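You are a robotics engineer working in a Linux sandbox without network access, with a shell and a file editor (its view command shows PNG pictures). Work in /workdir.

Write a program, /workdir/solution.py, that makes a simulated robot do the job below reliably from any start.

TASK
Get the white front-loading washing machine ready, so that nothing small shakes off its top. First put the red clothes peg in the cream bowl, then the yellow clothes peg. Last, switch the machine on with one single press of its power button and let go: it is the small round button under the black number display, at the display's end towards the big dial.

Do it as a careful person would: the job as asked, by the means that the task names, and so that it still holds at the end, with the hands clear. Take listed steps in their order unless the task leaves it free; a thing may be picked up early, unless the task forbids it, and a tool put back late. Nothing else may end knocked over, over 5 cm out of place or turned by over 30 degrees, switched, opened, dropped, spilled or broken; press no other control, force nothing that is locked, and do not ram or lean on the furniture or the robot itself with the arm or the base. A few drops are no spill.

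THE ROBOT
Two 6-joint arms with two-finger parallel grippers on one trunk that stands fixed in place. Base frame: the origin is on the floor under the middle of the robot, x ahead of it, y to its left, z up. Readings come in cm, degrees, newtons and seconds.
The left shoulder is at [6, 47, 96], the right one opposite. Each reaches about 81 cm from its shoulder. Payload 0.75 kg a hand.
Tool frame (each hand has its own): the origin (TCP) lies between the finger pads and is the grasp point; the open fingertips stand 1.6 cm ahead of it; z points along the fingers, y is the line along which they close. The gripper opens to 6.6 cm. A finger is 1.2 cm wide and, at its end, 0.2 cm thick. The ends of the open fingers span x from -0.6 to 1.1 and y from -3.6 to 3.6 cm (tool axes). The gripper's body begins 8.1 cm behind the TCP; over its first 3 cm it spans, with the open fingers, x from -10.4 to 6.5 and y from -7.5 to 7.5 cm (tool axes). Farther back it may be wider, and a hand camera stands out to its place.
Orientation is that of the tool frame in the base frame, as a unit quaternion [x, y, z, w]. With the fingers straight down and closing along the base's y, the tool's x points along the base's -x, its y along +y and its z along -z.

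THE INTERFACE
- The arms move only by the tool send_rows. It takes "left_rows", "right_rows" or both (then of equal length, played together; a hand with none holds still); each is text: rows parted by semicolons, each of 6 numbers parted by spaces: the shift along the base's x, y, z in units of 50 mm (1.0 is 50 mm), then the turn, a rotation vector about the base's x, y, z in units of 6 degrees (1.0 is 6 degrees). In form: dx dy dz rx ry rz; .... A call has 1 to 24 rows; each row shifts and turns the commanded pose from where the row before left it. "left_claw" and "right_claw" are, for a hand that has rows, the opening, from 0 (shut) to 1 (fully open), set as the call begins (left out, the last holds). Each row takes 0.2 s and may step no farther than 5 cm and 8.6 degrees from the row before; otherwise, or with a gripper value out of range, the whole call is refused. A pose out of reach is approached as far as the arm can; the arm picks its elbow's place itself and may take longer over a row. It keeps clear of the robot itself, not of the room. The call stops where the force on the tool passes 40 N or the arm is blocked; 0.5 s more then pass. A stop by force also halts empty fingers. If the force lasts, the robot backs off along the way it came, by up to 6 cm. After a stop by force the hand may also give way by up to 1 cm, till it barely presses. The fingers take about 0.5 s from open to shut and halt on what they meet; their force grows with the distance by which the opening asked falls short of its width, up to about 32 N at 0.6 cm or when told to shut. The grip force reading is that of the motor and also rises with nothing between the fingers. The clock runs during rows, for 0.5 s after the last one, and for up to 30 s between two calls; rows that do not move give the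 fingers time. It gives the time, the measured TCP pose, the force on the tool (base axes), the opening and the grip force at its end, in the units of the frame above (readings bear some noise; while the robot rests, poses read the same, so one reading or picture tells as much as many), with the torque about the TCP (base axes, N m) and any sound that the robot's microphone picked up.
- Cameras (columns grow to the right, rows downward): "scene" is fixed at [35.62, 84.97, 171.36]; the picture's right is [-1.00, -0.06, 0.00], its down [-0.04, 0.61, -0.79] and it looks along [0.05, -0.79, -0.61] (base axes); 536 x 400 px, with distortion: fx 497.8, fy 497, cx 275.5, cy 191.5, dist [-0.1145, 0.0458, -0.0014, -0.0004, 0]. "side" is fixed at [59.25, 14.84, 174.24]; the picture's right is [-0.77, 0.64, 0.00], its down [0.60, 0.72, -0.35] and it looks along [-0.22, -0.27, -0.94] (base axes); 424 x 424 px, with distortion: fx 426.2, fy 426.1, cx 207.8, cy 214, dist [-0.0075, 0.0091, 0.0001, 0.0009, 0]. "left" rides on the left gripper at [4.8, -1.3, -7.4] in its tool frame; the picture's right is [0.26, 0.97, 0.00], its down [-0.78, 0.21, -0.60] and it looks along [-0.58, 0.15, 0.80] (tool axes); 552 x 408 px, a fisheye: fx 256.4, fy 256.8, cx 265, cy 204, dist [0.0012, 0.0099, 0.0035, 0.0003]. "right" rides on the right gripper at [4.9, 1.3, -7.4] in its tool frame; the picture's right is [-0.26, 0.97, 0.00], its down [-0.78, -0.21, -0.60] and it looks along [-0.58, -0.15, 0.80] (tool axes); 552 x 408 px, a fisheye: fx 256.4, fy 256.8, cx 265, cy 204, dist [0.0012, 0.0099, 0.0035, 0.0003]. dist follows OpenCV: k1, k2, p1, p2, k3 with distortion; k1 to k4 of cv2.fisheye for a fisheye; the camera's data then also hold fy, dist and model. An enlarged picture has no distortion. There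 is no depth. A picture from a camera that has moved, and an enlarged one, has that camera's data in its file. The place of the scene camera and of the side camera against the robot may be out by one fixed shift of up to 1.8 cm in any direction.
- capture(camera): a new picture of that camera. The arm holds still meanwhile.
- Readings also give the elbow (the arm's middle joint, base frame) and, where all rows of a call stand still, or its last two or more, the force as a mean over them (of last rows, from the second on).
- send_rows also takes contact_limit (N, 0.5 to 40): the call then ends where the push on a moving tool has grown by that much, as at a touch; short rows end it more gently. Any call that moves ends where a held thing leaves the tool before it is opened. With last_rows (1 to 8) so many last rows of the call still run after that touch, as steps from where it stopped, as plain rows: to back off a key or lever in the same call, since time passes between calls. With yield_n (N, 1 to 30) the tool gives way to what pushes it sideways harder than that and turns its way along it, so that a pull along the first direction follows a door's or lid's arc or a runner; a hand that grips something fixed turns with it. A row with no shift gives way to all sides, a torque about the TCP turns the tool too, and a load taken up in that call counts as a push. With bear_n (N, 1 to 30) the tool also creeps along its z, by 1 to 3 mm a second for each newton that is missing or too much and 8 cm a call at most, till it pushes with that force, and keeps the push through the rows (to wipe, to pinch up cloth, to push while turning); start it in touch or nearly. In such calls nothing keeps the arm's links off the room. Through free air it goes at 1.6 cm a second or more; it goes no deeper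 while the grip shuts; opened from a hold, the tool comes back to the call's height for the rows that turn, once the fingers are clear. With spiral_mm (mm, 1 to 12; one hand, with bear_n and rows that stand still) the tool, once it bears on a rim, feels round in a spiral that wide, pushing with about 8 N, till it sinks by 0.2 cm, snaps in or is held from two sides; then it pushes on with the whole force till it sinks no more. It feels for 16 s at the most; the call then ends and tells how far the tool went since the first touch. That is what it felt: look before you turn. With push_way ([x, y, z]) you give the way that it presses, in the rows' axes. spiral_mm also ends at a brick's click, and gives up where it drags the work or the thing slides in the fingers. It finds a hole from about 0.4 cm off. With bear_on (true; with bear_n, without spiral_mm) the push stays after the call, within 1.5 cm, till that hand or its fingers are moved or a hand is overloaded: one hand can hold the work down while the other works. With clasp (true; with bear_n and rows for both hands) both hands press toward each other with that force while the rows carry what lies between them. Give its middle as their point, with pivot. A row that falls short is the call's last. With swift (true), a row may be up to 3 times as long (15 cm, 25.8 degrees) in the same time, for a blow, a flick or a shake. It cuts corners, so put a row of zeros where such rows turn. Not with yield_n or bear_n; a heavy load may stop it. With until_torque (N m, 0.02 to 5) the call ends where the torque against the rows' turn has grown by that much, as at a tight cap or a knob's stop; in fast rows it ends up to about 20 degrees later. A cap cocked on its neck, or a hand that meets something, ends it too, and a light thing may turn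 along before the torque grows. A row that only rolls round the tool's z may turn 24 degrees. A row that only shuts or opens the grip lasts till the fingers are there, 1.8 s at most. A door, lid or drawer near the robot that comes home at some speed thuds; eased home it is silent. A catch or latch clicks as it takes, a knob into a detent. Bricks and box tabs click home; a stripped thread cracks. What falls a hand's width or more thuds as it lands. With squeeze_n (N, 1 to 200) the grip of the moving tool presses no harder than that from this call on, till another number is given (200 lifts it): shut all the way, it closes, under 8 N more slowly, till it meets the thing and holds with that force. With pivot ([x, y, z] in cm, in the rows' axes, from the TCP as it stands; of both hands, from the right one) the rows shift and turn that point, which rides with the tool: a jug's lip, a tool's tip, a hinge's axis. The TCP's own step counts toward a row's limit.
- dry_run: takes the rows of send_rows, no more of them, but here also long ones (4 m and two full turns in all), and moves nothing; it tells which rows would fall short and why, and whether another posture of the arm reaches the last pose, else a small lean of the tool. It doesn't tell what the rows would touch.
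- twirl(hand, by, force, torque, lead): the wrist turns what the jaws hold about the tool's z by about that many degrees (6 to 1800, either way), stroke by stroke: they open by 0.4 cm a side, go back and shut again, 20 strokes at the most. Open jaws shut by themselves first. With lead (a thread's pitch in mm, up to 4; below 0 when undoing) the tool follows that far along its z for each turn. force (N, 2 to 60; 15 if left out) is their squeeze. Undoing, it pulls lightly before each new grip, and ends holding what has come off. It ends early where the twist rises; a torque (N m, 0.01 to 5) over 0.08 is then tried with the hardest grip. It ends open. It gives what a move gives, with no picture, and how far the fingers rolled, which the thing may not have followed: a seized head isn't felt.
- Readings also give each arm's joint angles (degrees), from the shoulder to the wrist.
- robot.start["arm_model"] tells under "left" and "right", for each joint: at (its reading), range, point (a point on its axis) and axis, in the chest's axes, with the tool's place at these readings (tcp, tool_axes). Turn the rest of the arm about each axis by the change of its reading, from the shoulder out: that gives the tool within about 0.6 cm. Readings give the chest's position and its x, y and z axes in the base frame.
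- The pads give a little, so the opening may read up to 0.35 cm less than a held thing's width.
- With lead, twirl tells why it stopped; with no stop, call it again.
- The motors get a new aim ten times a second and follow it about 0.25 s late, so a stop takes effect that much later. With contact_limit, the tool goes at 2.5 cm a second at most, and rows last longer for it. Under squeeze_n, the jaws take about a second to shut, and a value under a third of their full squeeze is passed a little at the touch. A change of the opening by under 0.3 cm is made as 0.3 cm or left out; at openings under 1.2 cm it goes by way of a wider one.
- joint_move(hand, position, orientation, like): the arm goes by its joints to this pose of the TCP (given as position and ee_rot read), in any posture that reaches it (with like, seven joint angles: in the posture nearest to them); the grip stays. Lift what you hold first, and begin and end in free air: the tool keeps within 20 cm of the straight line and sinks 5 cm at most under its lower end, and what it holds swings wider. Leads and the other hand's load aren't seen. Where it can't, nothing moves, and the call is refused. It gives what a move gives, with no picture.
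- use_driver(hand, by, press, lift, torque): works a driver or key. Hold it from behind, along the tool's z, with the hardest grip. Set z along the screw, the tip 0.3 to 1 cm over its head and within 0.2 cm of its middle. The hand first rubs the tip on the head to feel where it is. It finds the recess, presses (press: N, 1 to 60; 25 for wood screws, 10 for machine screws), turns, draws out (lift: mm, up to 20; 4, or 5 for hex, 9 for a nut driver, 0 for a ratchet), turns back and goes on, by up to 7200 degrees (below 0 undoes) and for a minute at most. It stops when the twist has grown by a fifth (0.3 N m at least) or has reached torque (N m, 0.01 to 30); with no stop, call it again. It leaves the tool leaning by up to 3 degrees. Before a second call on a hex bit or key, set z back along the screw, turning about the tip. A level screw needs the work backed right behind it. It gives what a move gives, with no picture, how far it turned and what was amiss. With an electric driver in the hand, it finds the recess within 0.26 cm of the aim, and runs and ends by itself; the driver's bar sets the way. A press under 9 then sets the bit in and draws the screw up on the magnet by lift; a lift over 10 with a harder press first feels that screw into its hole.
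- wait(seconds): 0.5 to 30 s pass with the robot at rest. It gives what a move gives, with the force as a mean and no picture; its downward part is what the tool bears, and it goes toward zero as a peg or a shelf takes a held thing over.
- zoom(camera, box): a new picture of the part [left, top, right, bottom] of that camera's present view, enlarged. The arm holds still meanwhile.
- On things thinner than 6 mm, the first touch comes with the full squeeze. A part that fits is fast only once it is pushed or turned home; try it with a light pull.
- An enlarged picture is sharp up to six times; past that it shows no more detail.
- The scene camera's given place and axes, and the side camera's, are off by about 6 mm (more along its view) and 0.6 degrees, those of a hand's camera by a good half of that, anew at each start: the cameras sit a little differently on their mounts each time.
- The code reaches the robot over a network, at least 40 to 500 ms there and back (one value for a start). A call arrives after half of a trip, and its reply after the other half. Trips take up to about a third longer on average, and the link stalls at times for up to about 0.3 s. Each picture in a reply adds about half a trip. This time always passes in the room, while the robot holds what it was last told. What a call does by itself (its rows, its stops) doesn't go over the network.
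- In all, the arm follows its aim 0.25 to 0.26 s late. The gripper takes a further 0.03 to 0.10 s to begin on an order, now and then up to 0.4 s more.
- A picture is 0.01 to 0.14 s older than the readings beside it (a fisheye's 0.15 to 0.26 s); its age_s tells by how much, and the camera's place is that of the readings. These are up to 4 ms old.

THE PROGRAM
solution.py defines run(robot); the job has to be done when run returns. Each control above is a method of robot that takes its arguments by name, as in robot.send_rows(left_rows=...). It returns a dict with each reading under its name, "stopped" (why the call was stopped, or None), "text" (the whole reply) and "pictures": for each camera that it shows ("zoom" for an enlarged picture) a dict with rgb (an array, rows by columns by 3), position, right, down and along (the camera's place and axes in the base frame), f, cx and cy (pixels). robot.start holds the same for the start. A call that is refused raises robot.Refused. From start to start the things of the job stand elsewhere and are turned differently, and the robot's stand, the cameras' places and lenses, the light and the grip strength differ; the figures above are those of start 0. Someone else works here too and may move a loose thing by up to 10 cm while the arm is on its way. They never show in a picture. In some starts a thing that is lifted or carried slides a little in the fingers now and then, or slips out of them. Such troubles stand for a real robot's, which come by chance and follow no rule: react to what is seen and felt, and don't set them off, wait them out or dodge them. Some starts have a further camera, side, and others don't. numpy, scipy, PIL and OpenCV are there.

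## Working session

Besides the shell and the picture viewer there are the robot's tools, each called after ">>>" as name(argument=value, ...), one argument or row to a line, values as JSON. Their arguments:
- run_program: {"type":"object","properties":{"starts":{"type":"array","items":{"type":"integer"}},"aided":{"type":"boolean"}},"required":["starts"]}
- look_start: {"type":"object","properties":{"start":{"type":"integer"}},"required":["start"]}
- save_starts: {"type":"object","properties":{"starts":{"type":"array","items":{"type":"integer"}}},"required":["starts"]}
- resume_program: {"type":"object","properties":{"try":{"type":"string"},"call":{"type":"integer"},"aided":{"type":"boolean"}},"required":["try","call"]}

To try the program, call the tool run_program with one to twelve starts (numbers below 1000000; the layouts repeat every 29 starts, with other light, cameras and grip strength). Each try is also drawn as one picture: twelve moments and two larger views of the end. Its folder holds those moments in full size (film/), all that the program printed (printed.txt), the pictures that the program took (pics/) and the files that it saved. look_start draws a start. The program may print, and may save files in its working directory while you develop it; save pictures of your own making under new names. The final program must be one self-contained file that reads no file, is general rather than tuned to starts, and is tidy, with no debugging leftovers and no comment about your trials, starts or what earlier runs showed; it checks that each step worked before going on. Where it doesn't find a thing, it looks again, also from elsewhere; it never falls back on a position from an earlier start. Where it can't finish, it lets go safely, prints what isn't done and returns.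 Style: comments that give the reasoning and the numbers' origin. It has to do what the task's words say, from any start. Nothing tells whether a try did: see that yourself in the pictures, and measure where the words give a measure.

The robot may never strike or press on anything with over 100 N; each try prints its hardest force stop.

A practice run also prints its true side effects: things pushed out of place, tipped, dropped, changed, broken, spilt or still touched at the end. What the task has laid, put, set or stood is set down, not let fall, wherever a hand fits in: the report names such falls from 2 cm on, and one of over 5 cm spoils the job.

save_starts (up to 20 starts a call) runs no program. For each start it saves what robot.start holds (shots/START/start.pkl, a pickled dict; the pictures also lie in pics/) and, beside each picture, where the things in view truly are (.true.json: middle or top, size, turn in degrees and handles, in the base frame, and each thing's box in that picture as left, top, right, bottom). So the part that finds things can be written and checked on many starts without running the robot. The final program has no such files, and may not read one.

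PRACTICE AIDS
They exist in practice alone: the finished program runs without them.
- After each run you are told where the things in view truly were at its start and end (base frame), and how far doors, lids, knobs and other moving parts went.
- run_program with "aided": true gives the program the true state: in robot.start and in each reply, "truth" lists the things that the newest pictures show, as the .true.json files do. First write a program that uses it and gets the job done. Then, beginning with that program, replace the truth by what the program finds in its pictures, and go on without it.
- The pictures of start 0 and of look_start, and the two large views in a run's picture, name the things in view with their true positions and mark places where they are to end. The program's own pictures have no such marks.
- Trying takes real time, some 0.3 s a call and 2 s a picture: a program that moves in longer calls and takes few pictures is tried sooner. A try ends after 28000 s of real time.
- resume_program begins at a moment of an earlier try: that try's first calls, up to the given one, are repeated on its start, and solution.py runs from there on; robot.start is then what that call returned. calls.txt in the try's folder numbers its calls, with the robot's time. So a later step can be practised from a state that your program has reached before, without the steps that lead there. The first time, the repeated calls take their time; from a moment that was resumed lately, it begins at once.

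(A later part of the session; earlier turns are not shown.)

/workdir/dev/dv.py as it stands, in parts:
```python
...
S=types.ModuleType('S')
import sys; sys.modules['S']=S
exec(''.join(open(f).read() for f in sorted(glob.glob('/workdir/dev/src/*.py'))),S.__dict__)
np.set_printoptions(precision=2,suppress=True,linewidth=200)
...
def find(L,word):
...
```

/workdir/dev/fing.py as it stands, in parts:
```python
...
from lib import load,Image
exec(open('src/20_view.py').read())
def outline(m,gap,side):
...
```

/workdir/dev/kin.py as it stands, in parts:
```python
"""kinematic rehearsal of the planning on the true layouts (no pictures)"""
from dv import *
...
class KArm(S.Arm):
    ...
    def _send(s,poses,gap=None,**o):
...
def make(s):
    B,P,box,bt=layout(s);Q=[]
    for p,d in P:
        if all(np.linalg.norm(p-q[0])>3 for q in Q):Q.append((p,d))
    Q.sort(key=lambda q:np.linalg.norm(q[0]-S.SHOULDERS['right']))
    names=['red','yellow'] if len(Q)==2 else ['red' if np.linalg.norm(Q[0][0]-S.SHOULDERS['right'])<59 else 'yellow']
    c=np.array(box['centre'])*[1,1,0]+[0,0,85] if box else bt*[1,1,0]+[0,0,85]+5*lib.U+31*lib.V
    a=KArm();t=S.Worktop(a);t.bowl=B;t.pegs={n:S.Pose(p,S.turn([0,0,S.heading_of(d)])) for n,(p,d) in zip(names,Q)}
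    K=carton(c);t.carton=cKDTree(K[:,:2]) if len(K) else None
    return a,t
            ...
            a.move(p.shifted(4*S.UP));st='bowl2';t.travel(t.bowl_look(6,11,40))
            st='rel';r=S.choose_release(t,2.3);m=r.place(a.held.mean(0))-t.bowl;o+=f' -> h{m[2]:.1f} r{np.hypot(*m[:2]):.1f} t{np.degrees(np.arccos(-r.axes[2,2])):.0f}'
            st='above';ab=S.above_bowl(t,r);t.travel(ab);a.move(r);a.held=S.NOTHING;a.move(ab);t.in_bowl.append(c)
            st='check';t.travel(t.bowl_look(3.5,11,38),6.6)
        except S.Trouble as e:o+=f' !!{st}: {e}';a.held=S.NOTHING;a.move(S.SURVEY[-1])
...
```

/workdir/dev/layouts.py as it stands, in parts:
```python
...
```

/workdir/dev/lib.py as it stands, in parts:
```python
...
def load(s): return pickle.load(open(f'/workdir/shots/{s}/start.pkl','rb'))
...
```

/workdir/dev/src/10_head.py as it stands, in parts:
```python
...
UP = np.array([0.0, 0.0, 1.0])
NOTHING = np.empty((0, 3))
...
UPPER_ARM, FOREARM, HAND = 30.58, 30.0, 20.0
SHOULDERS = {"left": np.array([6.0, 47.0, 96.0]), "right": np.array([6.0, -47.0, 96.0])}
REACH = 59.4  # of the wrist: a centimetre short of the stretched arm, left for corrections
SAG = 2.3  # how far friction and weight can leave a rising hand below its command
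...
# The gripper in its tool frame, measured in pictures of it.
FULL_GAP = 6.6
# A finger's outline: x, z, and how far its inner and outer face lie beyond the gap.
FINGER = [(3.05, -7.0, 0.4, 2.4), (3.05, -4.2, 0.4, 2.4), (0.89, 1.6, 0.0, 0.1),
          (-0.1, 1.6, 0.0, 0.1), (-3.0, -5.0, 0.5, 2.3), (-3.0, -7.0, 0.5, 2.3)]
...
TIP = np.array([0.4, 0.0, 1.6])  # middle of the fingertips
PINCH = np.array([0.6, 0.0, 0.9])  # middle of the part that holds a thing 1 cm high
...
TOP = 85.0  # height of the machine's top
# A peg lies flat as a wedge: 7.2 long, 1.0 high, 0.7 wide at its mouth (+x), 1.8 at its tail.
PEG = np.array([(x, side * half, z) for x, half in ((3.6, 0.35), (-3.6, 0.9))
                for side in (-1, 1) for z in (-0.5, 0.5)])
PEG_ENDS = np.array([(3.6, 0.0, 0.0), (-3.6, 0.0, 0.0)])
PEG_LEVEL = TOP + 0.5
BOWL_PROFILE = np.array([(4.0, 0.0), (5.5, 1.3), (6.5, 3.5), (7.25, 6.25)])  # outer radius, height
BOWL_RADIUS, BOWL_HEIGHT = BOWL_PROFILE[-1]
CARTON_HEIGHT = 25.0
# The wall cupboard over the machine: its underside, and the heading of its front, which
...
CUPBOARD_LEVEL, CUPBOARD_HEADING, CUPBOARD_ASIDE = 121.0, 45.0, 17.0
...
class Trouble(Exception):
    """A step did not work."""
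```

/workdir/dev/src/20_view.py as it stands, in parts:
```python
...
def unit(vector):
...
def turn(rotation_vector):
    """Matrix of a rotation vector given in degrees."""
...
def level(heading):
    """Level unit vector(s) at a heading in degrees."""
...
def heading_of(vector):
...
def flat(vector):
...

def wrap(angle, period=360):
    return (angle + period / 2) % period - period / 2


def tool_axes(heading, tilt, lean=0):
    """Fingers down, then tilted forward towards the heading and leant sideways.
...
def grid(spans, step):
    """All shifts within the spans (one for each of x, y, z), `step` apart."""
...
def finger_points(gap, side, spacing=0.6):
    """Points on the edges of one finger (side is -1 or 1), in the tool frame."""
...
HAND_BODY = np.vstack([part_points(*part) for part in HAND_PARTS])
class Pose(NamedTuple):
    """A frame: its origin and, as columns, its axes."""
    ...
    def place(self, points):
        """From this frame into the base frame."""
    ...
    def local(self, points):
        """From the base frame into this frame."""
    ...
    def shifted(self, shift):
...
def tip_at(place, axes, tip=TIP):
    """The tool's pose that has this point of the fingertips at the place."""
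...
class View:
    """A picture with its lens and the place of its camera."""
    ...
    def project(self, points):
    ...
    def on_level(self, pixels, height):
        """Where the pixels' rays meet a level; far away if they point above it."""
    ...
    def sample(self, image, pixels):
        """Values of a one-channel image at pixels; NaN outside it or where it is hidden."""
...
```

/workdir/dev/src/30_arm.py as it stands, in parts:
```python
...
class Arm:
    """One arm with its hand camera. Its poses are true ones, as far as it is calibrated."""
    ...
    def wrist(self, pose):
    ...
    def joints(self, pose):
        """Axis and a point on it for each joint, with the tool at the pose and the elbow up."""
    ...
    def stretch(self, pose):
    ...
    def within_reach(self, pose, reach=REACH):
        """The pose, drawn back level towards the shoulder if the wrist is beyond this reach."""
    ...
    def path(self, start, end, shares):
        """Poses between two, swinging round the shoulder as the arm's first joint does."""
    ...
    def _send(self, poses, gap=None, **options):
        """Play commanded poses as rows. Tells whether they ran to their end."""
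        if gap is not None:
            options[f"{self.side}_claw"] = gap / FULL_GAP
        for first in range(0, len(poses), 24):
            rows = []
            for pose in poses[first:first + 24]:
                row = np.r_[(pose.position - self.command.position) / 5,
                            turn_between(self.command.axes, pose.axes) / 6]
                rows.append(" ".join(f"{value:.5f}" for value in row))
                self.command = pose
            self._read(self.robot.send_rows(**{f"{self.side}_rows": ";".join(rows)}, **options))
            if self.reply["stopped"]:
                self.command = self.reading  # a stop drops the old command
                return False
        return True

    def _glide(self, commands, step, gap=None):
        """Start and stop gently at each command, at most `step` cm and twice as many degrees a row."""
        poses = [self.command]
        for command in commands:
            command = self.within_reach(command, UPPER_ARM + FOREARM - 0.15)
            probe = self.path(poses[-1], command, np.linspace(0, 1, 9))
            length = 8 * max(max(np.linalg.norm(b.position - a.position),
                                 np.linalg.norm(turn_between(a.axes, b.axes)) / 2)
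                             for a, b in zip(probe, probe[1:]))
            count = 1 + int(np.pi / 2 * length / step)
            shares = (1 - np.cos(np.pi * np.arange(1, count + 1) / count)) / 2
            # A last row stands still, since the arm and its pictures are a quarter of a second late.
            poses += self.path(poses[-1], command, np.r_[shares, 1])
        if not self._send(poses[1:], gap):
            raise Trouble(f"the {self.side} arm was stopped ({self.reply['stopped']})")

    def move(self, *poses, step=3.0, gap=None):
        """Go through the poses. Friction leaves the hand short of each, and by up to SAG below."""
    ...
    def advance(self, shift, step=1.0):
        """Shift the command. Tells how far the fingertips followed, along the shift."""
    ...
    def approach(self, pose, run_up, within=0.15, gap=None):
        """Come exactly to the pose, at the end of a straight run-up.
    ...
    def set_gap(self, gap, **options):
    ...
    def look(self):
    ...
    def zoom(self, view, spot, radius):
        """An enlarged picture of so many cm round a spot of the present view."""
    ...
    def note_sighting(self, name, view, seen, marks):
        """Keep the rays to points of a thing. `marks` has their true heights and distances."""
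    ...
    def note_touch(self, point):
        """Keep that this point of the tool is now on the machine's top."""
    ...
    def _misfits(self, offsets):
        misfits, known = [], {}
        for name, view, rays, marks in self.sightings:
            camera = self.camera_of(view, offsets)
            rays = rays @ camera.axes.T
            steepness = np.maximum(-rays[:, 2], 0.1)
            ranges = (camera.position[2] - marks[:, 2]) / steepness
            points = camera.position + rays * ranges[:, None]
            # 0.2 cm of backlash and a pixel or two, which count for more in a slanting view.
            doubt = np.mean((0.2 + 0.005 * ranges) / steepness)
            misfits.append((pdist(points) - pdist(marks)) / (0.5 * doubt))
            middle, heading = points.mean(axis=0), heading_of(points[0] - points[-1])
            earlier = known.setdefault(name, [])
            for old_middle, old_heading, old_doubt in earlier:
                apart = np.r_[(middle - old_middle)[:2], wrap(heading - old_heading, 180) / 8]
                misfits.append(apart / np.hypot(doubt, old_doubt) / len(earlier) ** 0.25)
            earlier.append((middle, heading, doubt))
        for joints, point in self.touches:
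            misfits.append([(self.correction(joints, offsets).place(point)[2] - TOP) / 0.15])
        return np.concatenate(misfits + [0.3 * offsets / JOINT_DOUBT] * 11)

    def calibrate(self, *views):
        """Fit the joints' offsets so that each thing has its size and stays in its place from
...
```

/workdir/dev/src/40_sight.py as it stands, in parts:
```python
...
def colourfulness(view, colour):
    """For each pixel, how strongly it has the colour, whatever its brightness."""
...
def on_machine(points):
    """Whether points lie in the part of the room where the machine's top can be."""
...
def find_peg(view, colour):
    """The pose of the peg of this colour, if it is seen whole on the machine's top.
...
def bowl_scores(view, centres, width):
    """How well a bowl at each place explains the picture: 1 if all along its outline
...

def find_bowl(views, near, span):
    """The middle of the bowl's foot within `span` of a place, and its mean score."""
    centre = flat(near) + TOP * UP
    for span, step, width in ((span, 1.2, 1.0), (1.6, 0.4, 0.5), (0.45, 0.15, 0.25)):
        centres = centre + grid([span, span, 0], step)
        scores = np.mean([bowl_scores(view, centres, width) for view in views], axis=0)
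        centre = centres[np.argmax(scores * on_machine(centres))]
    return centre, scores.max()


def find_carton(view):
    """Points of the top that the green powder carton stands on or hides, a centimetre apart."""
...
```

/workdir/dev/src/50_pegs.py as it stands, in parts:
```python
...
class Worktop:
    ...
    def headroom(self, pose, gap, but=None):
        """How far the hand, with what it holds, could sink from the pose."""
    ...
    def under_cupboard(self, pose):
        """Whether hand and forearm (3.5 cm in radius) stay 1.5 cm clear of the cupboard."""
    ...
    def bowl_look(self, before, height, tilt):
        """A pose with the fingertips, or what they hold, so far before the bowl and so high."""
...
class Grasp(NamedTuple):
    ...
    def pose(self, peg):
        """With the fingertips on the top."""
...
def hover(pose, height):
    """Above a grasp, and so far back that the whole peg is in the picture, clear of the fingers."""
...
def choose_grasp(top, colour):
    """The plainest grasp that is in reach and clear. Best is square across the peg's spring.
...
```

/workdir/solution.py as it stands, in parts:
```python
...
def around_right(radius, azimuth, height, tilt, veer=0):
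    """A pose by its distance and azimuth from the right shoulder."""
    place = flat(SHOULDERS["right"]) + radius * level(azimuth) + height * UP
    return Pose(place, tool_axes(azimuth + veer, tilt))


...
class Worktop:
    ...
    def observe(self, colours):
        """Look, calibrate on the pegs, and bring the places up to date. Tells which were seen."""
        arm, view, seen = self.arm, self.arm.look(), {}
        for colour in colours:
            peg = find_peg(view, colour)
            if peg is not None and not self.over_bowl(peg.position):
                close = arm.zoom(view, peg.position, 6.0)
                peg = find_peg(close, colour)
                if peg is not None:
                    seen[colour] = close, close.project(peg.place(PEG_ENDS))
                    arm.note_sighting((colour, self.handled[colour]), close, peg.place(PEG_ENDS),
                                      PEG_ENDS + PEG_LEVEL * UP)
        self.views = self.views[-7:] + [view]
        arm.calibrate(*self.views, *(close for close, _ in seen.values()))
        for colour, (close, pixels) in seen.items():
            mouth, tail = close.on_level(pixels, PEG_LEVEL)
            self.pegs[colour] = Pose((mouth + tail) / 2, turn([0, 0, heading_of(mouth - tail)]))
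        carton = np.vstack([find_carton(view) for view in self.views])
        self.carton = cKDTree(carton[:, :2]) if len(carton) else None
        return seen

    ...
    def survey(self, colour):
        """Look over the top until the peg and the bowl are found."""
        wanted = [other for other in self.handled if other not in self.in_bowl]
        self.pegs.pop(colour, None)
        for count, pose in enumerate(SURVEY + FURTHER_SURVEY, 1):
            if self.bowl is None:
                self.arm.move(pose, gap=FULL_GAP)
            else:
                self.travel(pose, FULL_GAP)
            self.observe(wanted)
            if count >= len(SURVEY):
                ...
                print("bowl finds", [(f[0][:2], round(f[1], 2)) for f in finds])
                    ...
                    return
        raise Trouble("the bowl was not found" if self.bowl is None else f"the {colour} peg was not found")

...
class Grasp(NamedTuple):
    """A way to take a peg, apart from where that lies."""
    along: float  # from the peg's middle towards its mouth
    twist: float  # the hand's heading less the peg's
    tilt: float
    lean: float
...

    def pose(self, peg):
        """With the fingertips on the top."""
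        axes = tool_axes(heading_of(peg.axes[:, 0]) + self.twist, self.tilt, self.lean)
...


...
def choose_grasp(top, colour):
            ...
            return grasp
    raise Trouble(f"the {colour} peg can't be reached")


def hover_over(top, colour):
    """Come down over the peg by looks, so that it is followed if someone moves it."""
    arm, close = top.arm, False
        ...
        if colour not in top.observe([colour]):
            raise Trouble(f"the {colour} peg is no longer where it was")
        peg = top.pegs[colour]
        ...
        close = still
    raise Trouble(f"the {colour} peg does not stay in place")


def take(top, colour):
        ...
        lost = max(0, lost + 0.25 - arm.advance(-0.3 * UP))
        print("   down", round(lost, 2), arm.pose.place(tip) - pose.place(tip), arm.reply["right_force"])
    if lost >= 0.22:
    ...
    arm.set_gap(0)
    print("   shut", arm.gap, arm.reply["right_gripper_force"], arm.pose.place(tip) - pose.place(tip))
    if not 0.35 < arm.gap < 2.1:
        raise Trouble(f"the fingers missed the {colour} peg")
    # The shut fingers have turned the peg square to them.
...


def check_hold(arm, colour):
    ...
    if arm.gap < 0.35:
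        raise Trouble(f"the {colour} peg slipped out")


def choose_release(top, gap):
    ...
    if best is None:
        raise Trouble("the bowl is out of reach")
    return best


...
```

```bash
cd /workdir/dev; python3 - <<'E'
from kin import *
st=lib.load(0);print(st['arm_model']['right']['range'])
a,t=make(1)
for h,tl in((11,40),(10,45),(10,50),(9.5,55)):
    p=t.bowl_look(6,h,tl);pts=p.place(S.HAND_BODY);J=a.joints(p);print(h,tl,t.under_cupboard(p),pts[:,2].max(),J[2][1],J[3][1],t.headroom(p,6.6),a.stretch(p))
a,t=make(8);print(t.pegs['red'])
g=S.choose_grasp(t,'red');p=a.within_reach(S.hover(g.pose(t.pegs['red']),9));print(g,t.under_cupboard(p),p.place(S.HAND_BODY)[:,2].max(),a.joints(p)[2][1])
E
```

```text
[[-175.0, 175.0], [-104.0, 70.0], [0.0, 0.0], [2.0, 178.0], [-175.0, 175.0], [-105.0, 126.0], [-175.0, 175.0]]
11 40 True 116.58552053538537 [ 31.41 -40.89 111.88] [ 60.56 -33.88 112.8 ] 3.785034071253591 58.582313919423164
10 45 True 114.44543648263006 [ 30.19 -41.18 113.78] [ 59.19 -34.21 110.56] 2.753517677218582 56.611176661677405
10 50 True 113.15736091676635 [ 29.31 -41.39 114.98] [ 57.93 -34.51 109.19] 2.7246382228716897 55.01373268759642
9.5 55 True 111.72105804904639 [ 28.79 -41.52 115.64] [ 56.79 -34.79 107.22] 2.1986154982983948 53.424963333613626
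Pose(position=array([ 52.03, -25.12,  85.5 ]), axes=array([[-0.66,  0.75,  0.  ],
       [-0.75, -0.66, -0.  ],
       [-0.  ,  0.  ,  1.  ]]))
Grasp(along=0.5, twist=180, tilt=30, lean=0, gap=3.8) False 116.63319952931275 [ 16.12 -43.94 124.69]
```

```bash
cd /workdir/dev; python3 - <<'E'
from kin import *
a,t=make(1)
p=t.bowl_look(6,11,40)
for q in a.path(a.pose,p,np.linspace(0,1,6)):
    J=a.joints(q);pts=np.vstack([q.place(S.HAND_BODY), np.linspace(J[2][1], J[3][1], 12) + 3.5 * S.UP]);asd=(pts-a.shoulder)@S.level(-45)
    k=np.argmax(np.minimum(asd-14.5,pts[:,2]-119.5));print(t.under_cupboard(q),t.headroom(q,6.6),k-len(S.HAND_BODY),asd[k],pts[k],J[2][1],J[3][1])
a,t=make(8)
g=S.choose_grasp(t,'red');q=a.within_reach(S.hover(g.pose(t.pegs['red']),9));J=a.joints(q);pts=np.vstack([q.place(S.HAND_BODY), np.linspace(J[2][1], J[3][1], 12) + 3.5 * S.UP]);asd=(pts-a.shoulder)@S.level(-45)
k=np.argmax(np.minimum(asd-14.5,pts[:,2]-119.5));print(k-len(S.HAND_BODY),asd[k],pts[k],J[2][1],J[3][1])
E
```

```text
True 13.198339578418668 -79 14.598882575569124 [ 36.64 -37.01 115.82] [ 10.89 -44.78 126.11] [ 34.93 -33.87 111.86]
True 13.203388236178569 9 12.396428300974858 [ 35.37 -35.16 117.94] [ 14.84 -43.43 125.06] [ 39.93 -33.32 112.08]
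True 10.247490435391427 8 14.46650143488594 [ 37.86 -35.6  118.82] [ 18.78 -42.43 123.4 ] [ 45.01 -33.04 112.29]
False 12.988280628529438 6 15.323168316362235 [ 37.69 -36.98 119.87] [ 22.74 -41.71 121.04] [ 50.15 -33.04 112.48]
False 12.625828160294901 3 14.61854052549125 [ 34.61 -39.07 119.77] [ 26.83 -41.22 117.63] [ 55.34 -33.32 112.65]
True 3.785034071253591 -79 33.01805345472484 [ 62.74 -36.95 116.59] [ 31.41 -40.89 111.88] [ 60.56 -33.88 112.8 ]
8 14.508790318458104 [ 35.4  -38.12 119.8 ] [ 16.12 -43.94 124.69] [ 42.63 -35.94 113.15]
```

```bash
cd /workdir/dev; cp -r src /tmp/src_bak1; cat > src/50_pegs.py <<'E'
# ---------------------------------------------------------------- the machine's top

def around_right(radius, azimuth, height, tilt, veer=0):
    """A pose by its distance and azimuth from the right shoulder."""
    place = flat(SHOULDERS["right"]) + radius * level(azimuth) + height * UP
    return Pose(place, tool_axes(azimuth + veer, tilt))


def azimuth_of(place):
    return heading_of(place - SHOULDERS["right"])


# Looks over the top, from postures unlike enough to tell the joints' offsets apart. They are
# high enough for a hand that is 3 cm off, and higher still only beside the cupboard.
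SURVEY = [around_right(38, 45, 106, 15), around_right(44, 48, 101, 40, -35),
          around_right(45, 38, 103, 47, 0), around_right(44, 27, 99, 35, 25),
          around_right(47, 22, 99, 50, -5)]
FURTHER_SURVEY = [around_right(52, 28, 98, 25, -20), around_right(52, 42, 99, 35, 15),
                  around_right(60, 42, 100, 45, 0), around_right(60, 20, 99, 45, 0),
                  around_right(34, 36, 98, 20, -15)]


class Worktop:
    """What the right arm knows of the things on the machine, and how it gets about among them."""

    def __init__(self, arm):
        self.arm = arm
        self.bowl, self.in_bowl = None, []
        self.pegs = {}  # colour to pose, of those that are known to lie on the top
        self.moves = dict.fromkeys(COLOURS, 0)  # sightings are compared only between a peg's moves
        self.views, self.carton = [], None
        self.taken_at = None  # the hand's pose at the last grasp

    def forget(self, colour):
        self.pegs.pop(colour, None)
        self.moves[colour] += 1

    def observe(self, colours=COLOURS):
        """Look, calibrate on the pegs, and bring the places up to date. Tells which were seen."""
        arm, view, seen = self.arm, self.arm.look(), {}
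        for colour in colours:
            peg = None if colour in self.in_bowl else find_peg(view, colour)
            if peg is None or self.bowl is not None and apart(peg.position, self.bowl) < BOWL_PROFILE[0, 0]:
                continue
            close = arm.zoom(view, peg.position, 6.0)  # blur shortens a peg in the plain picture
            peg = find_peg(close, colour)
            if peg is not None:
                ends = close.project(peg.place(PEG_ENDS))
                middle = close.on_level(ends, PEG_LEVEL).mean(axis=0)
                if self.bowl is not None and colour in self.pegs and apart(middle, self.pegs[colour].position) > 3:
                    self.forget(colour)
                arm.note_sighting((colour, self.moves[colour]), close, peg.place(PEG_ENDS),
                                  PEG_ENDS + PEG_LEVEL * UP)
                seen[colour] = close, ends
        self.views = self.views[-7:] + [view]
        arm.calibrate(*self.views, *(close for close, _ in seen.values()))
        for colour, (close, ends) in seen.items():
            mouth, tail = close.on_level(ends, PEG_LEVEL)
            self.pegs[colour] = Pose((mouth + tail) / 2, turn([0, 0, heading_of(mouth - tail)]))
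        carton = np.vstack([find_carton(view) for view in self.views])
        self.carton = cKDTree(carton[:, :2]) if len(carton) else None
        if self.bowl is not None:
            self.follow_bowl(view)
        return seen

    def follow_bowl(self, view):
        """Tells whether this view shows that someone has moved the bowl, and notes where to."""
        bowl, score = find_bowl(view, self.bowl, 11)
        moved = score > max(0.4, find_bowl(view, self.bowl, 1.2)[1] + 0.15)
        print("   follow", (bowl - self.bowl)[:2], round(score, 2), round(find_bowl(view, self.bowl, 1.2)[1], 2), moved)  #DBG
        if moved:
            self.bowl = bowl
        return moved

    def guess_bowl(self, views):
        """The bowl's rough place, from whichever picture shows it best, the scene camera's too."""
        scene = View(self.arm.robot.capture(camera="scene")["pictures"]["scene"])
        middle = around_right(68, 30, TOP, 0).position
        self.bowl = max((find_bowl(view, middle, 28) for view in [scene, *views]), key=lambda find: find[1])[0]

    def survey(self):
        for pose in SURVEY:
            self.arm.move(pose, gap=FULL_GAP)
            self.observe()
        self.guess_bowl(self.views)
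        self.sight_bowl()

    def search(self, colour):
        """Look from place after place until the peg is found."""
        for pose in SURVEY[::-1] + FURTHER_SURVEY:
            if self.way_to(pose, FULL_GAP):
                self.travel(pose, FULL_GAP)
                if colour in self.observe():
                    return
        raise Trouble(f"the {colour} peg was not found")

    def before_bowl(self, distance, tilt, veer=0):
        """A pose that looks into the bowl, with the fingertips and their load 4.5 cm over its rim."""
        heading = azimuth_of(self.bowl) + veer
        pose = tip_at(self.bowl - distance * level(heading), tool_axes(heading, tilt))
        return self.arm.within_reach(self.over_rim(pose, 4.5))

    def over_rim(self, pose, height):
        lowest = pose.place(np.vstack([self.arm.held, TIP]))[:, 2].min()
        return pose.shifted((TOP + BOWL_HEIGHT + height - lowest) * UP)

    def sight_bowl(self):
        """Measure the bowl from just in front of it, and go after it if it is elsewhere."""
        gap = None if len(self.arm.held) else FULL_GAP
        for far in SURVEY[::-1]:
            self.travel(self.before_bowl(6, 42), gap)
            bowl, score = find_bowl(self.arm.look(), self.bowl, 13)
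            print("bowl", self.bowl[:2], bowl[:2], round(score, 2))  #DBG
            if score < 0.35:
                self.travel(far, gap)
                self.guess_bowl([self.arm.look()])
                continue
            shift, self.bowl = apart(bowl, self.bowl), bowl
            if shift < 3:
                return
        raise Trouble("the bowl was not found")

    def shows_in_bowl(self, colour):
        """Look into the bowl for a patch of the colour that stands out from the bowl's own."""
        floor = grid([5, 5, 0], 0.2)
        floor = floor[np.linalg.norm(floor, axis=1) < 5] + 1.2 * UP
        for distance, tilt, veer in ((3.5, 40, 0), (1, 32, 20)):
            self.travel(self.before_bowl(distance, tilt, veer), FULL_GAP)
            view = self.arm.look()
            if self.follow_bowl(view):
                self.sight_bowl()
                view = self.arm.look()
            strength = view.sample(colourfulness(view, colour), view.project(self.bowl + floor))
            strength = strength[np.isfinite(strength)]
            area = 0.2 ** 2 * np.sum(strength > max(np.median(strength) + 0.18, 0.3)) if len(strength) else 0
            print("in bowl", colour, round(area, 1), np.percentile(strength, [10, 50, 80, 90, 97, 99]))  #DBG
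            if area > 2:  # a peg shows about 8 square cm
                return True
        return False

    def floor(self, points, margin, but):
        """How low each point may go for the bowl, the carton and the pegs (but one)."""
        radius = np.linalg.norm(flat(points - self.bowl), axis=-1)
        height = np.interp(radius + margin, *BOWL_INSIDE.T) + 0.8 * margin
        height[radius > BOWL_RADIUS + margin] = -np.inf
        if self.carton is not None:
            height[self.carton.query(points[:, :2], distance_upper_bound=2.0)[0] < 2.0] = CARTON_HEIGHT + 2
        for colour, peg in self.pegs.items():
            if colour != but:
                near = np.all(np.abs(peg.local(points)[:, :2]) < [4.0, 1.3], axis=-1)
                height[near] = np.maximum(height[near], 1.4)
        return TOP + height

    def headroom(self, pose, gap, margin=0.8, but=None):
        """How far the hand, with what it holds, could sink from the pose. The margin round
        the bowl is for the errors of sight and motion."""
        body = pose.place(HAND_BODY)
        rest = pose.place(np.vstack([finger_points(gap, -1), finger_points(gap, 1), self.arm.held]))
        return min(np.min(body[:, 2] - np.maximum(self.floor(body, margin, but), TOP + 0.8)),
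                   np.min(rest[:, 2] - self.floor(rest, margin, but)))

    def cupboard_room(self, pose):
        """By how much the hand and the forearm (3.5 cm in radius) pass the cupboard."""
        def distance(points):
            before = CUPBOARD_ASIDE - (points - self.arm.shoulder) @ level(CUPBOARD_HEADING - 90)
            return np.hypot(np.maximum(before, 0), np.maximum(CUPBOARD_LEVEL - points[:, 2], 0)).min()

        (_, elbow), (_, wrist) = self.arm.joints(pose)[2:4]
        return min(distance(pose.place(HAND_BODY)), distance(np.linspace(elbow, wrist, 16)) - 3.5)

    def way_to(self, pose, gap):
        """The stops of the lowest way to the pose that is free even if the arm sags, or None.
        It is direct, or it rises, draws back, goes across and comes down."""
        arm, ways = self.arm, [[self.arm.pose, pose]]
        for back, lift in product((0, 8, 16), (0, 2.5, 5, -2.5)):
            height = max(arm.pose.position[2], pose.position[2]) + lift
            over = [arm.within_reach(end.shifted((height - end.position[2]) * UP
                                                 - back * level(azimuth_of(end.position)))) for end in ways[0]]
            ways.append([arm.pose, *over, pose])

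        def room(stops):
            least = np.inf
            for start, end in zip(stops, stops[1:]):
                # Straight up from where the hand is, it needs no room to sag.
                rising = start is stops[0] and apart(start.position, end.position) < 1.5 and (
                    end.position[2] > start.position[2])
                for step in arm.path(start, end, np.linspace(0.1, 1, 10)):
                    below = np.inf if rising else self.headroom(step, max(gap or 0, arm.gap)) - SAG + 0.6
                    least = min(least, below, self.cupboard_room(step) - 1.0)
            return least

        rooms = []
        for stops in ways:
            rooms.append(room(stops))
            if rooms[-1] >= 0:
                break
        # Where no way is roomy, one that uses up part of the margins will do.
        return ways[np.argmax(rooms)][1:] if max(rooms) > -0.9 else None

    def travel(self, pose, gap=None):
        stops = self.way_to(pose, gap)
        if stops is None:
            raise Trouble("there is no free way for the right hand")
        self.arm.move(*stops, gap=gap)


# ---------------------------------------------------------------- the pegs

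class Grasp(NamedTuple):
    """A way to take a peg, apart from where that lies."""
    along: float  # from the peg's middle towards its mouth
    twist: float  # the hand's heading less the peg's
    tilt: float
    lean: float
    gap: float

    def pose(self, peg):
        """With the fingertips on the top."""
        axes = tool_axes(heading_of(peg.axes[:, 0]) + self.twist, self.tilt, self.lean)
        pose = tip_at(peg.position + self.along * peg.axes[:, 0], axes, PINCH)
        return pose.shifted((TOP - pose.place(lowest_tip(axes, self.gap))[2]) * UP)


def lowest_tip(axes, gap):
    corners = np.array([(x, side * gap / 2, TIP[2]) for x in (-0.1, 0.89) for side in (-1, 1)])
    return corners[np.argmin(corners @ axes[2])]


LOW_HOVER, HIGH_HOVER = 4.0, 8.0


def hover(pose, height):
    """Above a grasp, and so far back that the whole peg is in the picture, clear of the fingers."""
    fingers = pose.axes[:, 2]
    return pose.shifted(height * (UP + 0.75 * flat(fingers) / fingers[2]))


def choose_grasp(top, colour):
    """The plainest grasp that is in reach and clear. Best is square across the peg's spring,
    with the tilt that the hand needs to reach the bowl, so that the peg is level in there.
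    A far peg that lies crosswise has to be taken askew: the fingers straighten it as they shut."""
    arm, peg, options = top.arm, top.pegs[colour], []
    best_tilt = np.clip(np.degrees(np.arcsin(min((apart(top.bowl, arm.shoulder) - 58) / HAND / 1.08, 1))), 30, 45)
    for along, about, skew, tilt, lean, tight in product(
            (0.5, 1.8, -1.0, 2.8, -2.4), (0, 180), range(-50, 51, 5), range(0, 51, 5),
            (0, -6, 6, -12, 12), (0, 0.8)):
        veer = wrap(heading_of(peg.axes[:, 0]) + about + skew - azimuth_of(peg.position))
        if abs(veer) < 100:
            cost = (abs(skew) + 2.5 * abs(lean) + 0.4 * abs(tilt - best_tilt) + 0.1 * abs(veer)
                    + 9 * abs(along - 0.5) + 10 * tight)
            options.append((cost, Grasp(along, about + skew, tilt, lean, 3.8 + 0.03 * abs(skew) - tight)))
    for _, grasp in sorted(options):
        pose = grasp.pose(peg)
        high = hover(pose, HIGH_HOVER)
        if (arm.stretch(pose.shifted(LOW_HOVER * UP)) < REACH
                and top.headroom(pose, grasp.gap, but=colour) >= 0
                and top.headroom(hover(pose, LOW_HOVER), grasp.gap, but=colour) >= 0.5
                and top.headroom(high, FULL_GAP) >= SAG and top.cupboard_room(high) >= 1.0):
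            return grasp
    raise Trouble(f"the {colour} peg can't be reached")


def hover_over(top, colour):
    """Come down over the peg by looks, so that it is followed if someone moves it."""
    arm, close = top.arm, False
    for _ in range(7):
        if not close:
            grasp = choose_grasp(top, colour)
            top.travel(arm.within_reach(hover(grasp.pose(top.pegs[colour]), HIGH_HOVER)), FULL_GAP)
        else:
            arm.approach(hover(grasp.pose(top.pegs[colour]), LOW_HOVER), -3 * UP, 0.6, grasp.gap)
        expected, bowl = top.pegs[colour], top.bowl
        print("grasp", colour, expected.position[:2], round(heading_of(expected.axes[:, 0])), tuple(grasp))  #DBG
        if colour not in top.observe([colour]):
            raise Trouble(f"the {colour} peg is no longer where it was")
        peg = top.pegs[colour]
        turned = wrap(heading_of(peg.axes[:, 0]) - heading_of(expected.axes[:, 0]))
        still = apart(peg.position, expected.position) < 1.2 and abs(turned) < 10 and top.bowl is bowl
        if close and still:
            return grasp
        close = still
    raise Trouble(f"the {colour} peg does not stay in place")


def feel_for_top(arm, tip):
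    """Go down in steps, which in free air are followed to within 0.05 cm, until they fall short."""
    lost = 0
    while arm.pose.place(tip)[2] > TOP - 1.0:
        lost = max(0, lost + 0.25 - arm.advance(-0.3 * UP))
        print("   down", round(lost, 2), arm.pose.place(tip), arm.reply["right_force"])  #DBG
        if lost > 0.22:
            arm.note_touch(tip)
            arm.advance(lost * UP)
            return


def take(top, colour):
    arm = top.arm
    grasp = hover_over(top, colour)
    peg = top.pegs[colour]
    pose = grasp.pose(peg)
    tip = lowest_tip(pose.axes, grasp.gap)
    arm.approach(pose.shifted(1.3 * UP), -3 * UP, 0.2)
    top.forget(colour)
    feel_for_top(arm, tip)
    arm.set_gap(0)
    print("   shut", arm.gap, arm.reply["right_gripper_force"], arm.pose.place(tip) - pose.place(tip))  #DBG
    if not EMPTY_GAP < arm.gap < 2.1:
        arm.set_gap(grasp.gap)
        raise Trouble(f"the fingers missed the {colour} peg")
    # The shut fingers have turned the peg square to them.
    way = unit(np.cross(arm.pose.axes[:, 1], UP))
    way *= np.sign(way @ peg.axes[:, 0])
    middle = flat(arm.pose.place(PINCH)) - grasp.along * way + (arm.pose.place(tip)[2] + 0.5) * UP
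    arm.held = arm.pose.local(Pose(middle, turn([0, 0, heading_of(way)])).place(PEG))
    arm.calibrate()
    top.taken_at = arm.pose
    arm.move(arm.pose.shifted((LOW_HOVER + SAG) * UP), step=1.5)
    check_hold(arm, colour)


def check_hold(arm, colour):
    print("   hold", arm.gap)  #DBG
    if arm.gap < EMPTY_GAP:
        arm.held = NOTHING
        raise Trouble(f"the {colour} peg slipped out")


def choose_release(top, gap):
    """The pose in reach that has the peg lowest in the bowl. The farther the bowl, the more
    the hand has to tilt, and the sooner the fingers' undersides come near the rim."""
    arm, best, least = top.arm, None, np.inf
    middle = arm.held.mean(axis=0)
    for tilt, veer, beyond in product(np.arange(20, 63, 2), (0, -20, 20), np.arange(-2.4, 2.1, 0.4)):
        heading = azimuth_of(top.bowl) + veer
        pose = tip_at(top.bowl + beyond * level(heading) + 10 * UP, tool_axes(heading, tilt), middle)
        # A peg that is in the bowl already lies 1 cm high.
        over_pegs = pose.place(arm.held)[:, 2].min() - TOP - BOWL_INSIDE[0, 1] - 1.0 * len(top.in_bowl)
        pose = pose.shifted(-min(top.headroom(pose, gap, margin=0.35), over_pegs) * UP)
        cost = pose.place(middle)[2] + 0.1 * abs(beyond) + 0.01 * abs(veer)
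        if (cost < least and arm.stretch(pose) < REACH + 0.5
                and top.cupboard_room(top.over_rim(pose, 2.5)) >= 1.0):
            best, least = pose, cost
    if best is None:
        raise Trouble("the bowl is out of reach")
    return best


def set_down(top, colour):
    arm = top.arm
    top.sight_bowl()
    check_hold(arm, colour)
    gap = arm.gap + 1.0
    pose = choose_release(top, gap)
    print("release", pose.place(arm.held.mean(axis=0)) - top.bowl, "tilt", round(np.degrees(np.arccos(-pose.axes[2, 2]))), round(arm.stretch(pose), 1))  #DBG
    above = arm.within_reach(top.over_rim(pose, 2.5), REACH + 0.5)
    top.travel(above)
    if top.follow_bowl(arm.look()):
        raise Trouble("the bowl has been moved")
    # This run-up goes round the shoulder, and so does not stretch the arm further.
    span = arm.wrist(pose) - arm.shoulder
    down = unit(np.cross(np.cross(UP, span), span))
    arm.approach(pose.shifted(-2 * down), 3 * down, 0.2)
    arm.advance(((pose.position - arm.pose.position) @ down) * down)
    print("   at", arm.pose.place(TIP) - pose.place(TIP))  #DBG
    arm.look()  #DBG
    check_hold(arm, colour)
    arm.set_gap(gap)
    arm.look()  #DBG
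    arm.held = NOTHING
    arm.move(above.shifted(SAG * UP), step=1.5)


def back_off(top):
    """Rise out of whatever went wrong, until the fingertips are over the bowl's rim."""
    arm = top.arm
    if arm.gap < EMPTY_GAP:
        arm.held = NOTHING
    clear = top.over_rim(arm.pose, SAG)
    if clear.position[2] > arm.pose.position[2]:
        arm.move(arm.within_reach(clear), step=1.5)


def put_away(top, colour):
    """Get the peg into the bowl, starting afresh from wherever a trouble has left it."""
    arm, tried = top.arm, False
    for _ in range(8):
        try:
            if not len(arm.held):
                if tried and colour not in top.pegs and top.shows_in_bowl(colour):
                    top.in_bowl.append(colour)
                    return
                if colour not in top.pegs:
                    top.search(colour)
                tried = True
                take(top, colour)
            set_down(top, colour)
        except Trouble as trouble:
            print(f"Trying again, since {trouble}.")
            top.forget(colour)
            back_off(top)
    raise Trouble(f"the {colour} peg could not be got into the bowl")


def put_back(top):
    """Lay a peg that is still held down where it was taken."""
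    top.travel(top.taken_at.shifted(HIGH_HOVER * UP))
    top.arm.approach(top.taken_at.shifted(0.4 * UP), -3 * UP, 0.3)
    top.arm.set_gap(top.arm.gap + 1.5)
    top.arm.held = NOTHING
    back_off(top)


E
python3 - <<'E'
import re
def sub(p,a,b):
    p='/workdir/dev/src/'+p;s=open(p).read();assert a in s,(p,a);open(p,'w').write(s.replace(a,b))
sub('10_head.py','FULL_GAP = 6.6\n','FULL_GAP = 6.6\nEMPTY_GAP = 0.35  # half of a peg\'s thinnest part\n')
sub('10_head.py','BOWL_RADIUS, BOWL_HEIGHT = BOWL_PROFILE[-1]\n','BOWL_INSIDE = np.array([(3.7, 0.45), (5.1, 1.6), (6.1, 3.6), (6.85, 6.25)])\nBOWL_RADIUS, BOWL_HEIGHT = BOWL_PROFILE[-1]\n')
sub('10_head.py','# A peg lies flat','COLOURS = ("red", "yellow")  # of the pegs, in the order asked for\n# A peg lies flat')
sub('20_view.py','def wrap(','def apart(one, other):\n    """Level distance between two places."""\n    return np.linalg.norm(flat(one - other))\n\n\ndef wrap(')
sub('30_arm.py','apart = np.r_','shift = np.r_');sub('30_arm.py','misfits.append(apart /','misfits.append(shift /')
sub('30_arm.py','''"""Play commanded poses as rows. Tells whether they ran to their end."""''','''"""Play commanded poses as rows."""''')
sub('30_arm.py','''                return False
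        return True
''','''                raise Trouble(f"the {self.side} arm was stopped ({self.reply['stopped']})")
''')
sub('30_arm.py','''        if not self._send(poses[1:], gap):
            raise Trouble(f"the {self.side} arm was stopped ({self.reply['stopped']})")
''','''        self._send(poses[1:], gap)
''')
sub('40_sight.py','def find_bowl(views, near, span):','def find_bowl(view, near, span):')
sub('40_sight.py','and its mean score','and its score')
sub('40_sight.py','''        scores = np.mean([bowl_scores(view, centres, width) for view in views], axis=0)
        centre = centres[np.argmax(scores * on_machine(centres))]
''','''        scores = bowl_scores(view, centres, width) * on_machine(centres)
        centre = centres[np.argmax(scores)]
''')
E
cat > src/90_run.py <<'E'
def run(robot):
    left, right = Arm(robot, "left"), Arm(robot, "right")
    left.move(Pose(np.array([28.0, 30.0, 106.0]), tool_axes(-40, 20)))
    azimuth = azimuth_of(right.pose.position)
    if azimuth < 25:
        right.move(around_right(35, azimuth, 96, 45), around_right(35, 45, 96, 45))
    top = Worktop(right)
    top.survey()
    for colour in COLOURS:
        put_away(top, colour)
        print("offsets", right.offsets)
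E
cat > build.sh <<'E'
#!/bin/sh
cd /workdir/dev
if [ "$1" = dev ]; then cat src/*.py harness.py > ../solution.py; else cat src/*.py | grep -v '#DBG' > ../solution.py; fi
python3 -c "import ast;ast.parse(open('/workdir/solution.py').read())" && wc -l ../solution.py
E
python3 - <<'E'
p='/workdir/dev/kin.py';s=open(p).read()
s=s.replace("t.bowl_look(6,11,40)","t.before_bowl(6,42)").replace("t.bowl_look(3.5,11,38)","t.before_bowl(3.5,40)").replace("S.above_bowl(t,r)","a.within_reach(t.over_rim(r,2.5),S.REACH+.5)").replace("choose_release(t,2.3)","choose_release(t,2.0)")
s=s.replace("    c=np.array(box","    bt=np.array([39.2,-1,76]) if bt is None else bt\n    c=np.array(box")
open(p,'w').write(s)
E
python3 kin.py
```

```text
0 R71 | r a0.5 sk0 t35 l0 g3.8 -> h2.2 r0.4 t40 | y a0.5 sk0 t35 l0 g3.8 -> h2.3 r0.4 t40 (1.1s)
1 R76 | r a0.5 sk0 t45 l0 g3.8 -> h5.0 r1.2 t56 | y a0.5 sk0 t45 l0 g3.8 -> h4.7 r0.8 t58 (1.0s)
2 R73 | r a0.5 sk0 t45 l0 g3.8 -> h3.6 r0.4 t48 | y a0.5 sk0 t45 l0 g3.8 -> h3.6 r1.6 t48 (1.0s)
3 R74 | r a0.5 sk0 t45 l0 g3.8 -> h3.6 r0.4 t48 | y a0.5 sk5 t45 l0 g3.9 -> h3.8 r2.0 t52 (1.1s)
4 R68 | r a0.5 sk0 t30 l0 g3.8 -> h1.5 r0.0 t30 | y a0.5 sk-5 t30 l-6 g3.1 -> h2.0 r0.0 t30 (1.1s)
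5 R71 | r a0.5 sk0 t40 l0 g3.8 -> h2.6 r0.8 t38 (0.5s)
6 R72 | r a0.5 sk0 t40 l0 g3.8 -> h3.2 r1.2 t44 | y a0.5 sk0 t40 l0 g3.8 -> h2.9 r0.8 t46 (1.1s)
7 R65 | r a0.5 sk0 t30 l0 g3.8 -> h1.5 r0.0 t30 | y a0.5 sk0 t20 l0 g3.8 -> h2.0 r0.0 t20 (1.1s)
8 R71 | r a0.5 sk0 t40 l0 g3.8 -> h2.6 r0.8 t38 | y a0.5 sk5 t40 l0 g3.9 -> h2.6 r0.8 t38 (1.1s)
9 R72 | y a0.5 sk0 t45 l0 g3.8 -> h3.0 r0.8 t46 (0.5s)
10 R73 | r a0.5 sk0 t45 l0 g3.8 -> h3.4 r1.6 t46 | y a0.5 sk-20 t45 l0 g4.4 -> h3.4 r1.6 t46 (1.1s)
11 R71 | r a0.5 sk0 t35 l0 g3.8 -> h2.0 r0.4 t38 | y a0.5 sk-45 t30 l-6 g5.1 -> h2.4 r0.8 t36 (1.3s)
12 R72 | r a0.5 sk0 t40 l0 g3.8 -> h2.9 r1.2 t42 | y a-1.0 sk0 t50 l0 g3.8 -> h3.2 r1.2 t42 (1.0s)
13 R70 | r a0.5 sk0 t35 l0 g3.8 -> h2.0 r0.4 t38 | y a0.5 sk0 t40 l0 g3.8 -> h2.1 r0.4 t38 (1.1s)
14 R71 | r a0.5 sk5 t40 l0 g3.9 -> h2.6 r0.8 t38 | y a0.5 sk0 t40 l0 g3.8 -> h2.6 r0.8 t38 (1.1s)
15 R75 | r a0.5 sk0 t45 l0 g3.8 -> h4.1 r2.0 t54 | y a0.5 sk5 t45 l0 g3.9 -> h4.1 r2.0 t54 (1.1s)
16 R68 | r a0.5 sk0 t15 l0 g3.8 -> h2.1 r0.4 t30 | y a0.5 sk0 t35 l0 g3.8 -> h2.0 r0.0 t34 (1.3s)
17 R75 | r a0.5 sk0 t45 l0 g3.8 -> h4.4 r1.6 t54 | y a0.5 sk0 t45 l0 g3.8 -> h4.4 r1.2 t58 (1.1s)
18 R74 | r a0.5 sk0 t45 l0 g3.8 -> h3.8 r2.0 t52 | y a0.5 sk0 t45 l0 g3.8 -> h3.8 r2.0 t52 (1.1s)
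19 R68 | r a0.5 sk0 t30 l0 g3.8 -> h1.5 r0.0 t30 | y a0.5 sk-40 t50 l0 g5.0 -> h2.8 r0.8 t38 (1.2s)
20 R72 | r a0.5 sk0 t25 l0 g3.8 -> h2.9 r1.6 t44 | y a0.5 sk-5 t45 l0 g3.9 -> h3.1 r1.2 t44 (1.1s)
21 R66 | r a0.5 sk0 t25 l0 g3.8 -> h1.5 r0.0 t26 | y a0.5 sk0 t45 l0 g3.8 -> h2.3 r0.4 t40 (1.1s)
22 R74 | r a0.5 sk0 t45 l0 g3.8 -> h3.9 r0.4 t50 | y a0.5 sk45 t50 l0 g5.1 -> h3.9 r0.4 t50 (1.1s)
23 R71 | r a0.5 sk0 t35 l0 g3.8 -> h2.3 r0.8 t36 | y a0.5 sk0 t35 l0 g3.8 -> h2.1 r0.4 t38 (1.0s)
24 R75 | r a0.5 sk0 t45 l0 g3.8 -> h4.4 r1.2 t58 | y a0.5 sk0 t45 l0 g3.8 -> h4.4 r1.2 t58 (1.0s)
25 R73 | r a0.5 sk0 t45 l0 g3.8 -> h3.2 r0.8 t48 | y a0.5 sk30 t50 l0 g4.7 -> h3.5 r0.8 t44 (1.1s)
26 R71 | r a0.5 sk0 t35 l0 g3.8 -> h2.3 r0.8 t36 | y a0.5 sk0 t45 l0 g3.8 -> h2.6 r0.8 t38 (1.1s)
27 R68 | r a0.5 sk0 t30 l0 g3.8 -> h1.5 r0.0 t30 | y a0.5 sk0 t30 l0 g3.8 -> h2.0 r0.4 t30 (1.1s)
28 R63 | r a0.5 sk0 t30 l0 g3.8 -> h1.5 r0.0 t30 | y a0.5 sk0 t30 l0 g3.8 -> h2.0 r0.4 t30 (1.1s)
```

```bash
cd /workdir/dev; ./build.sh dev
```

```text
1117 ../solution.py
```

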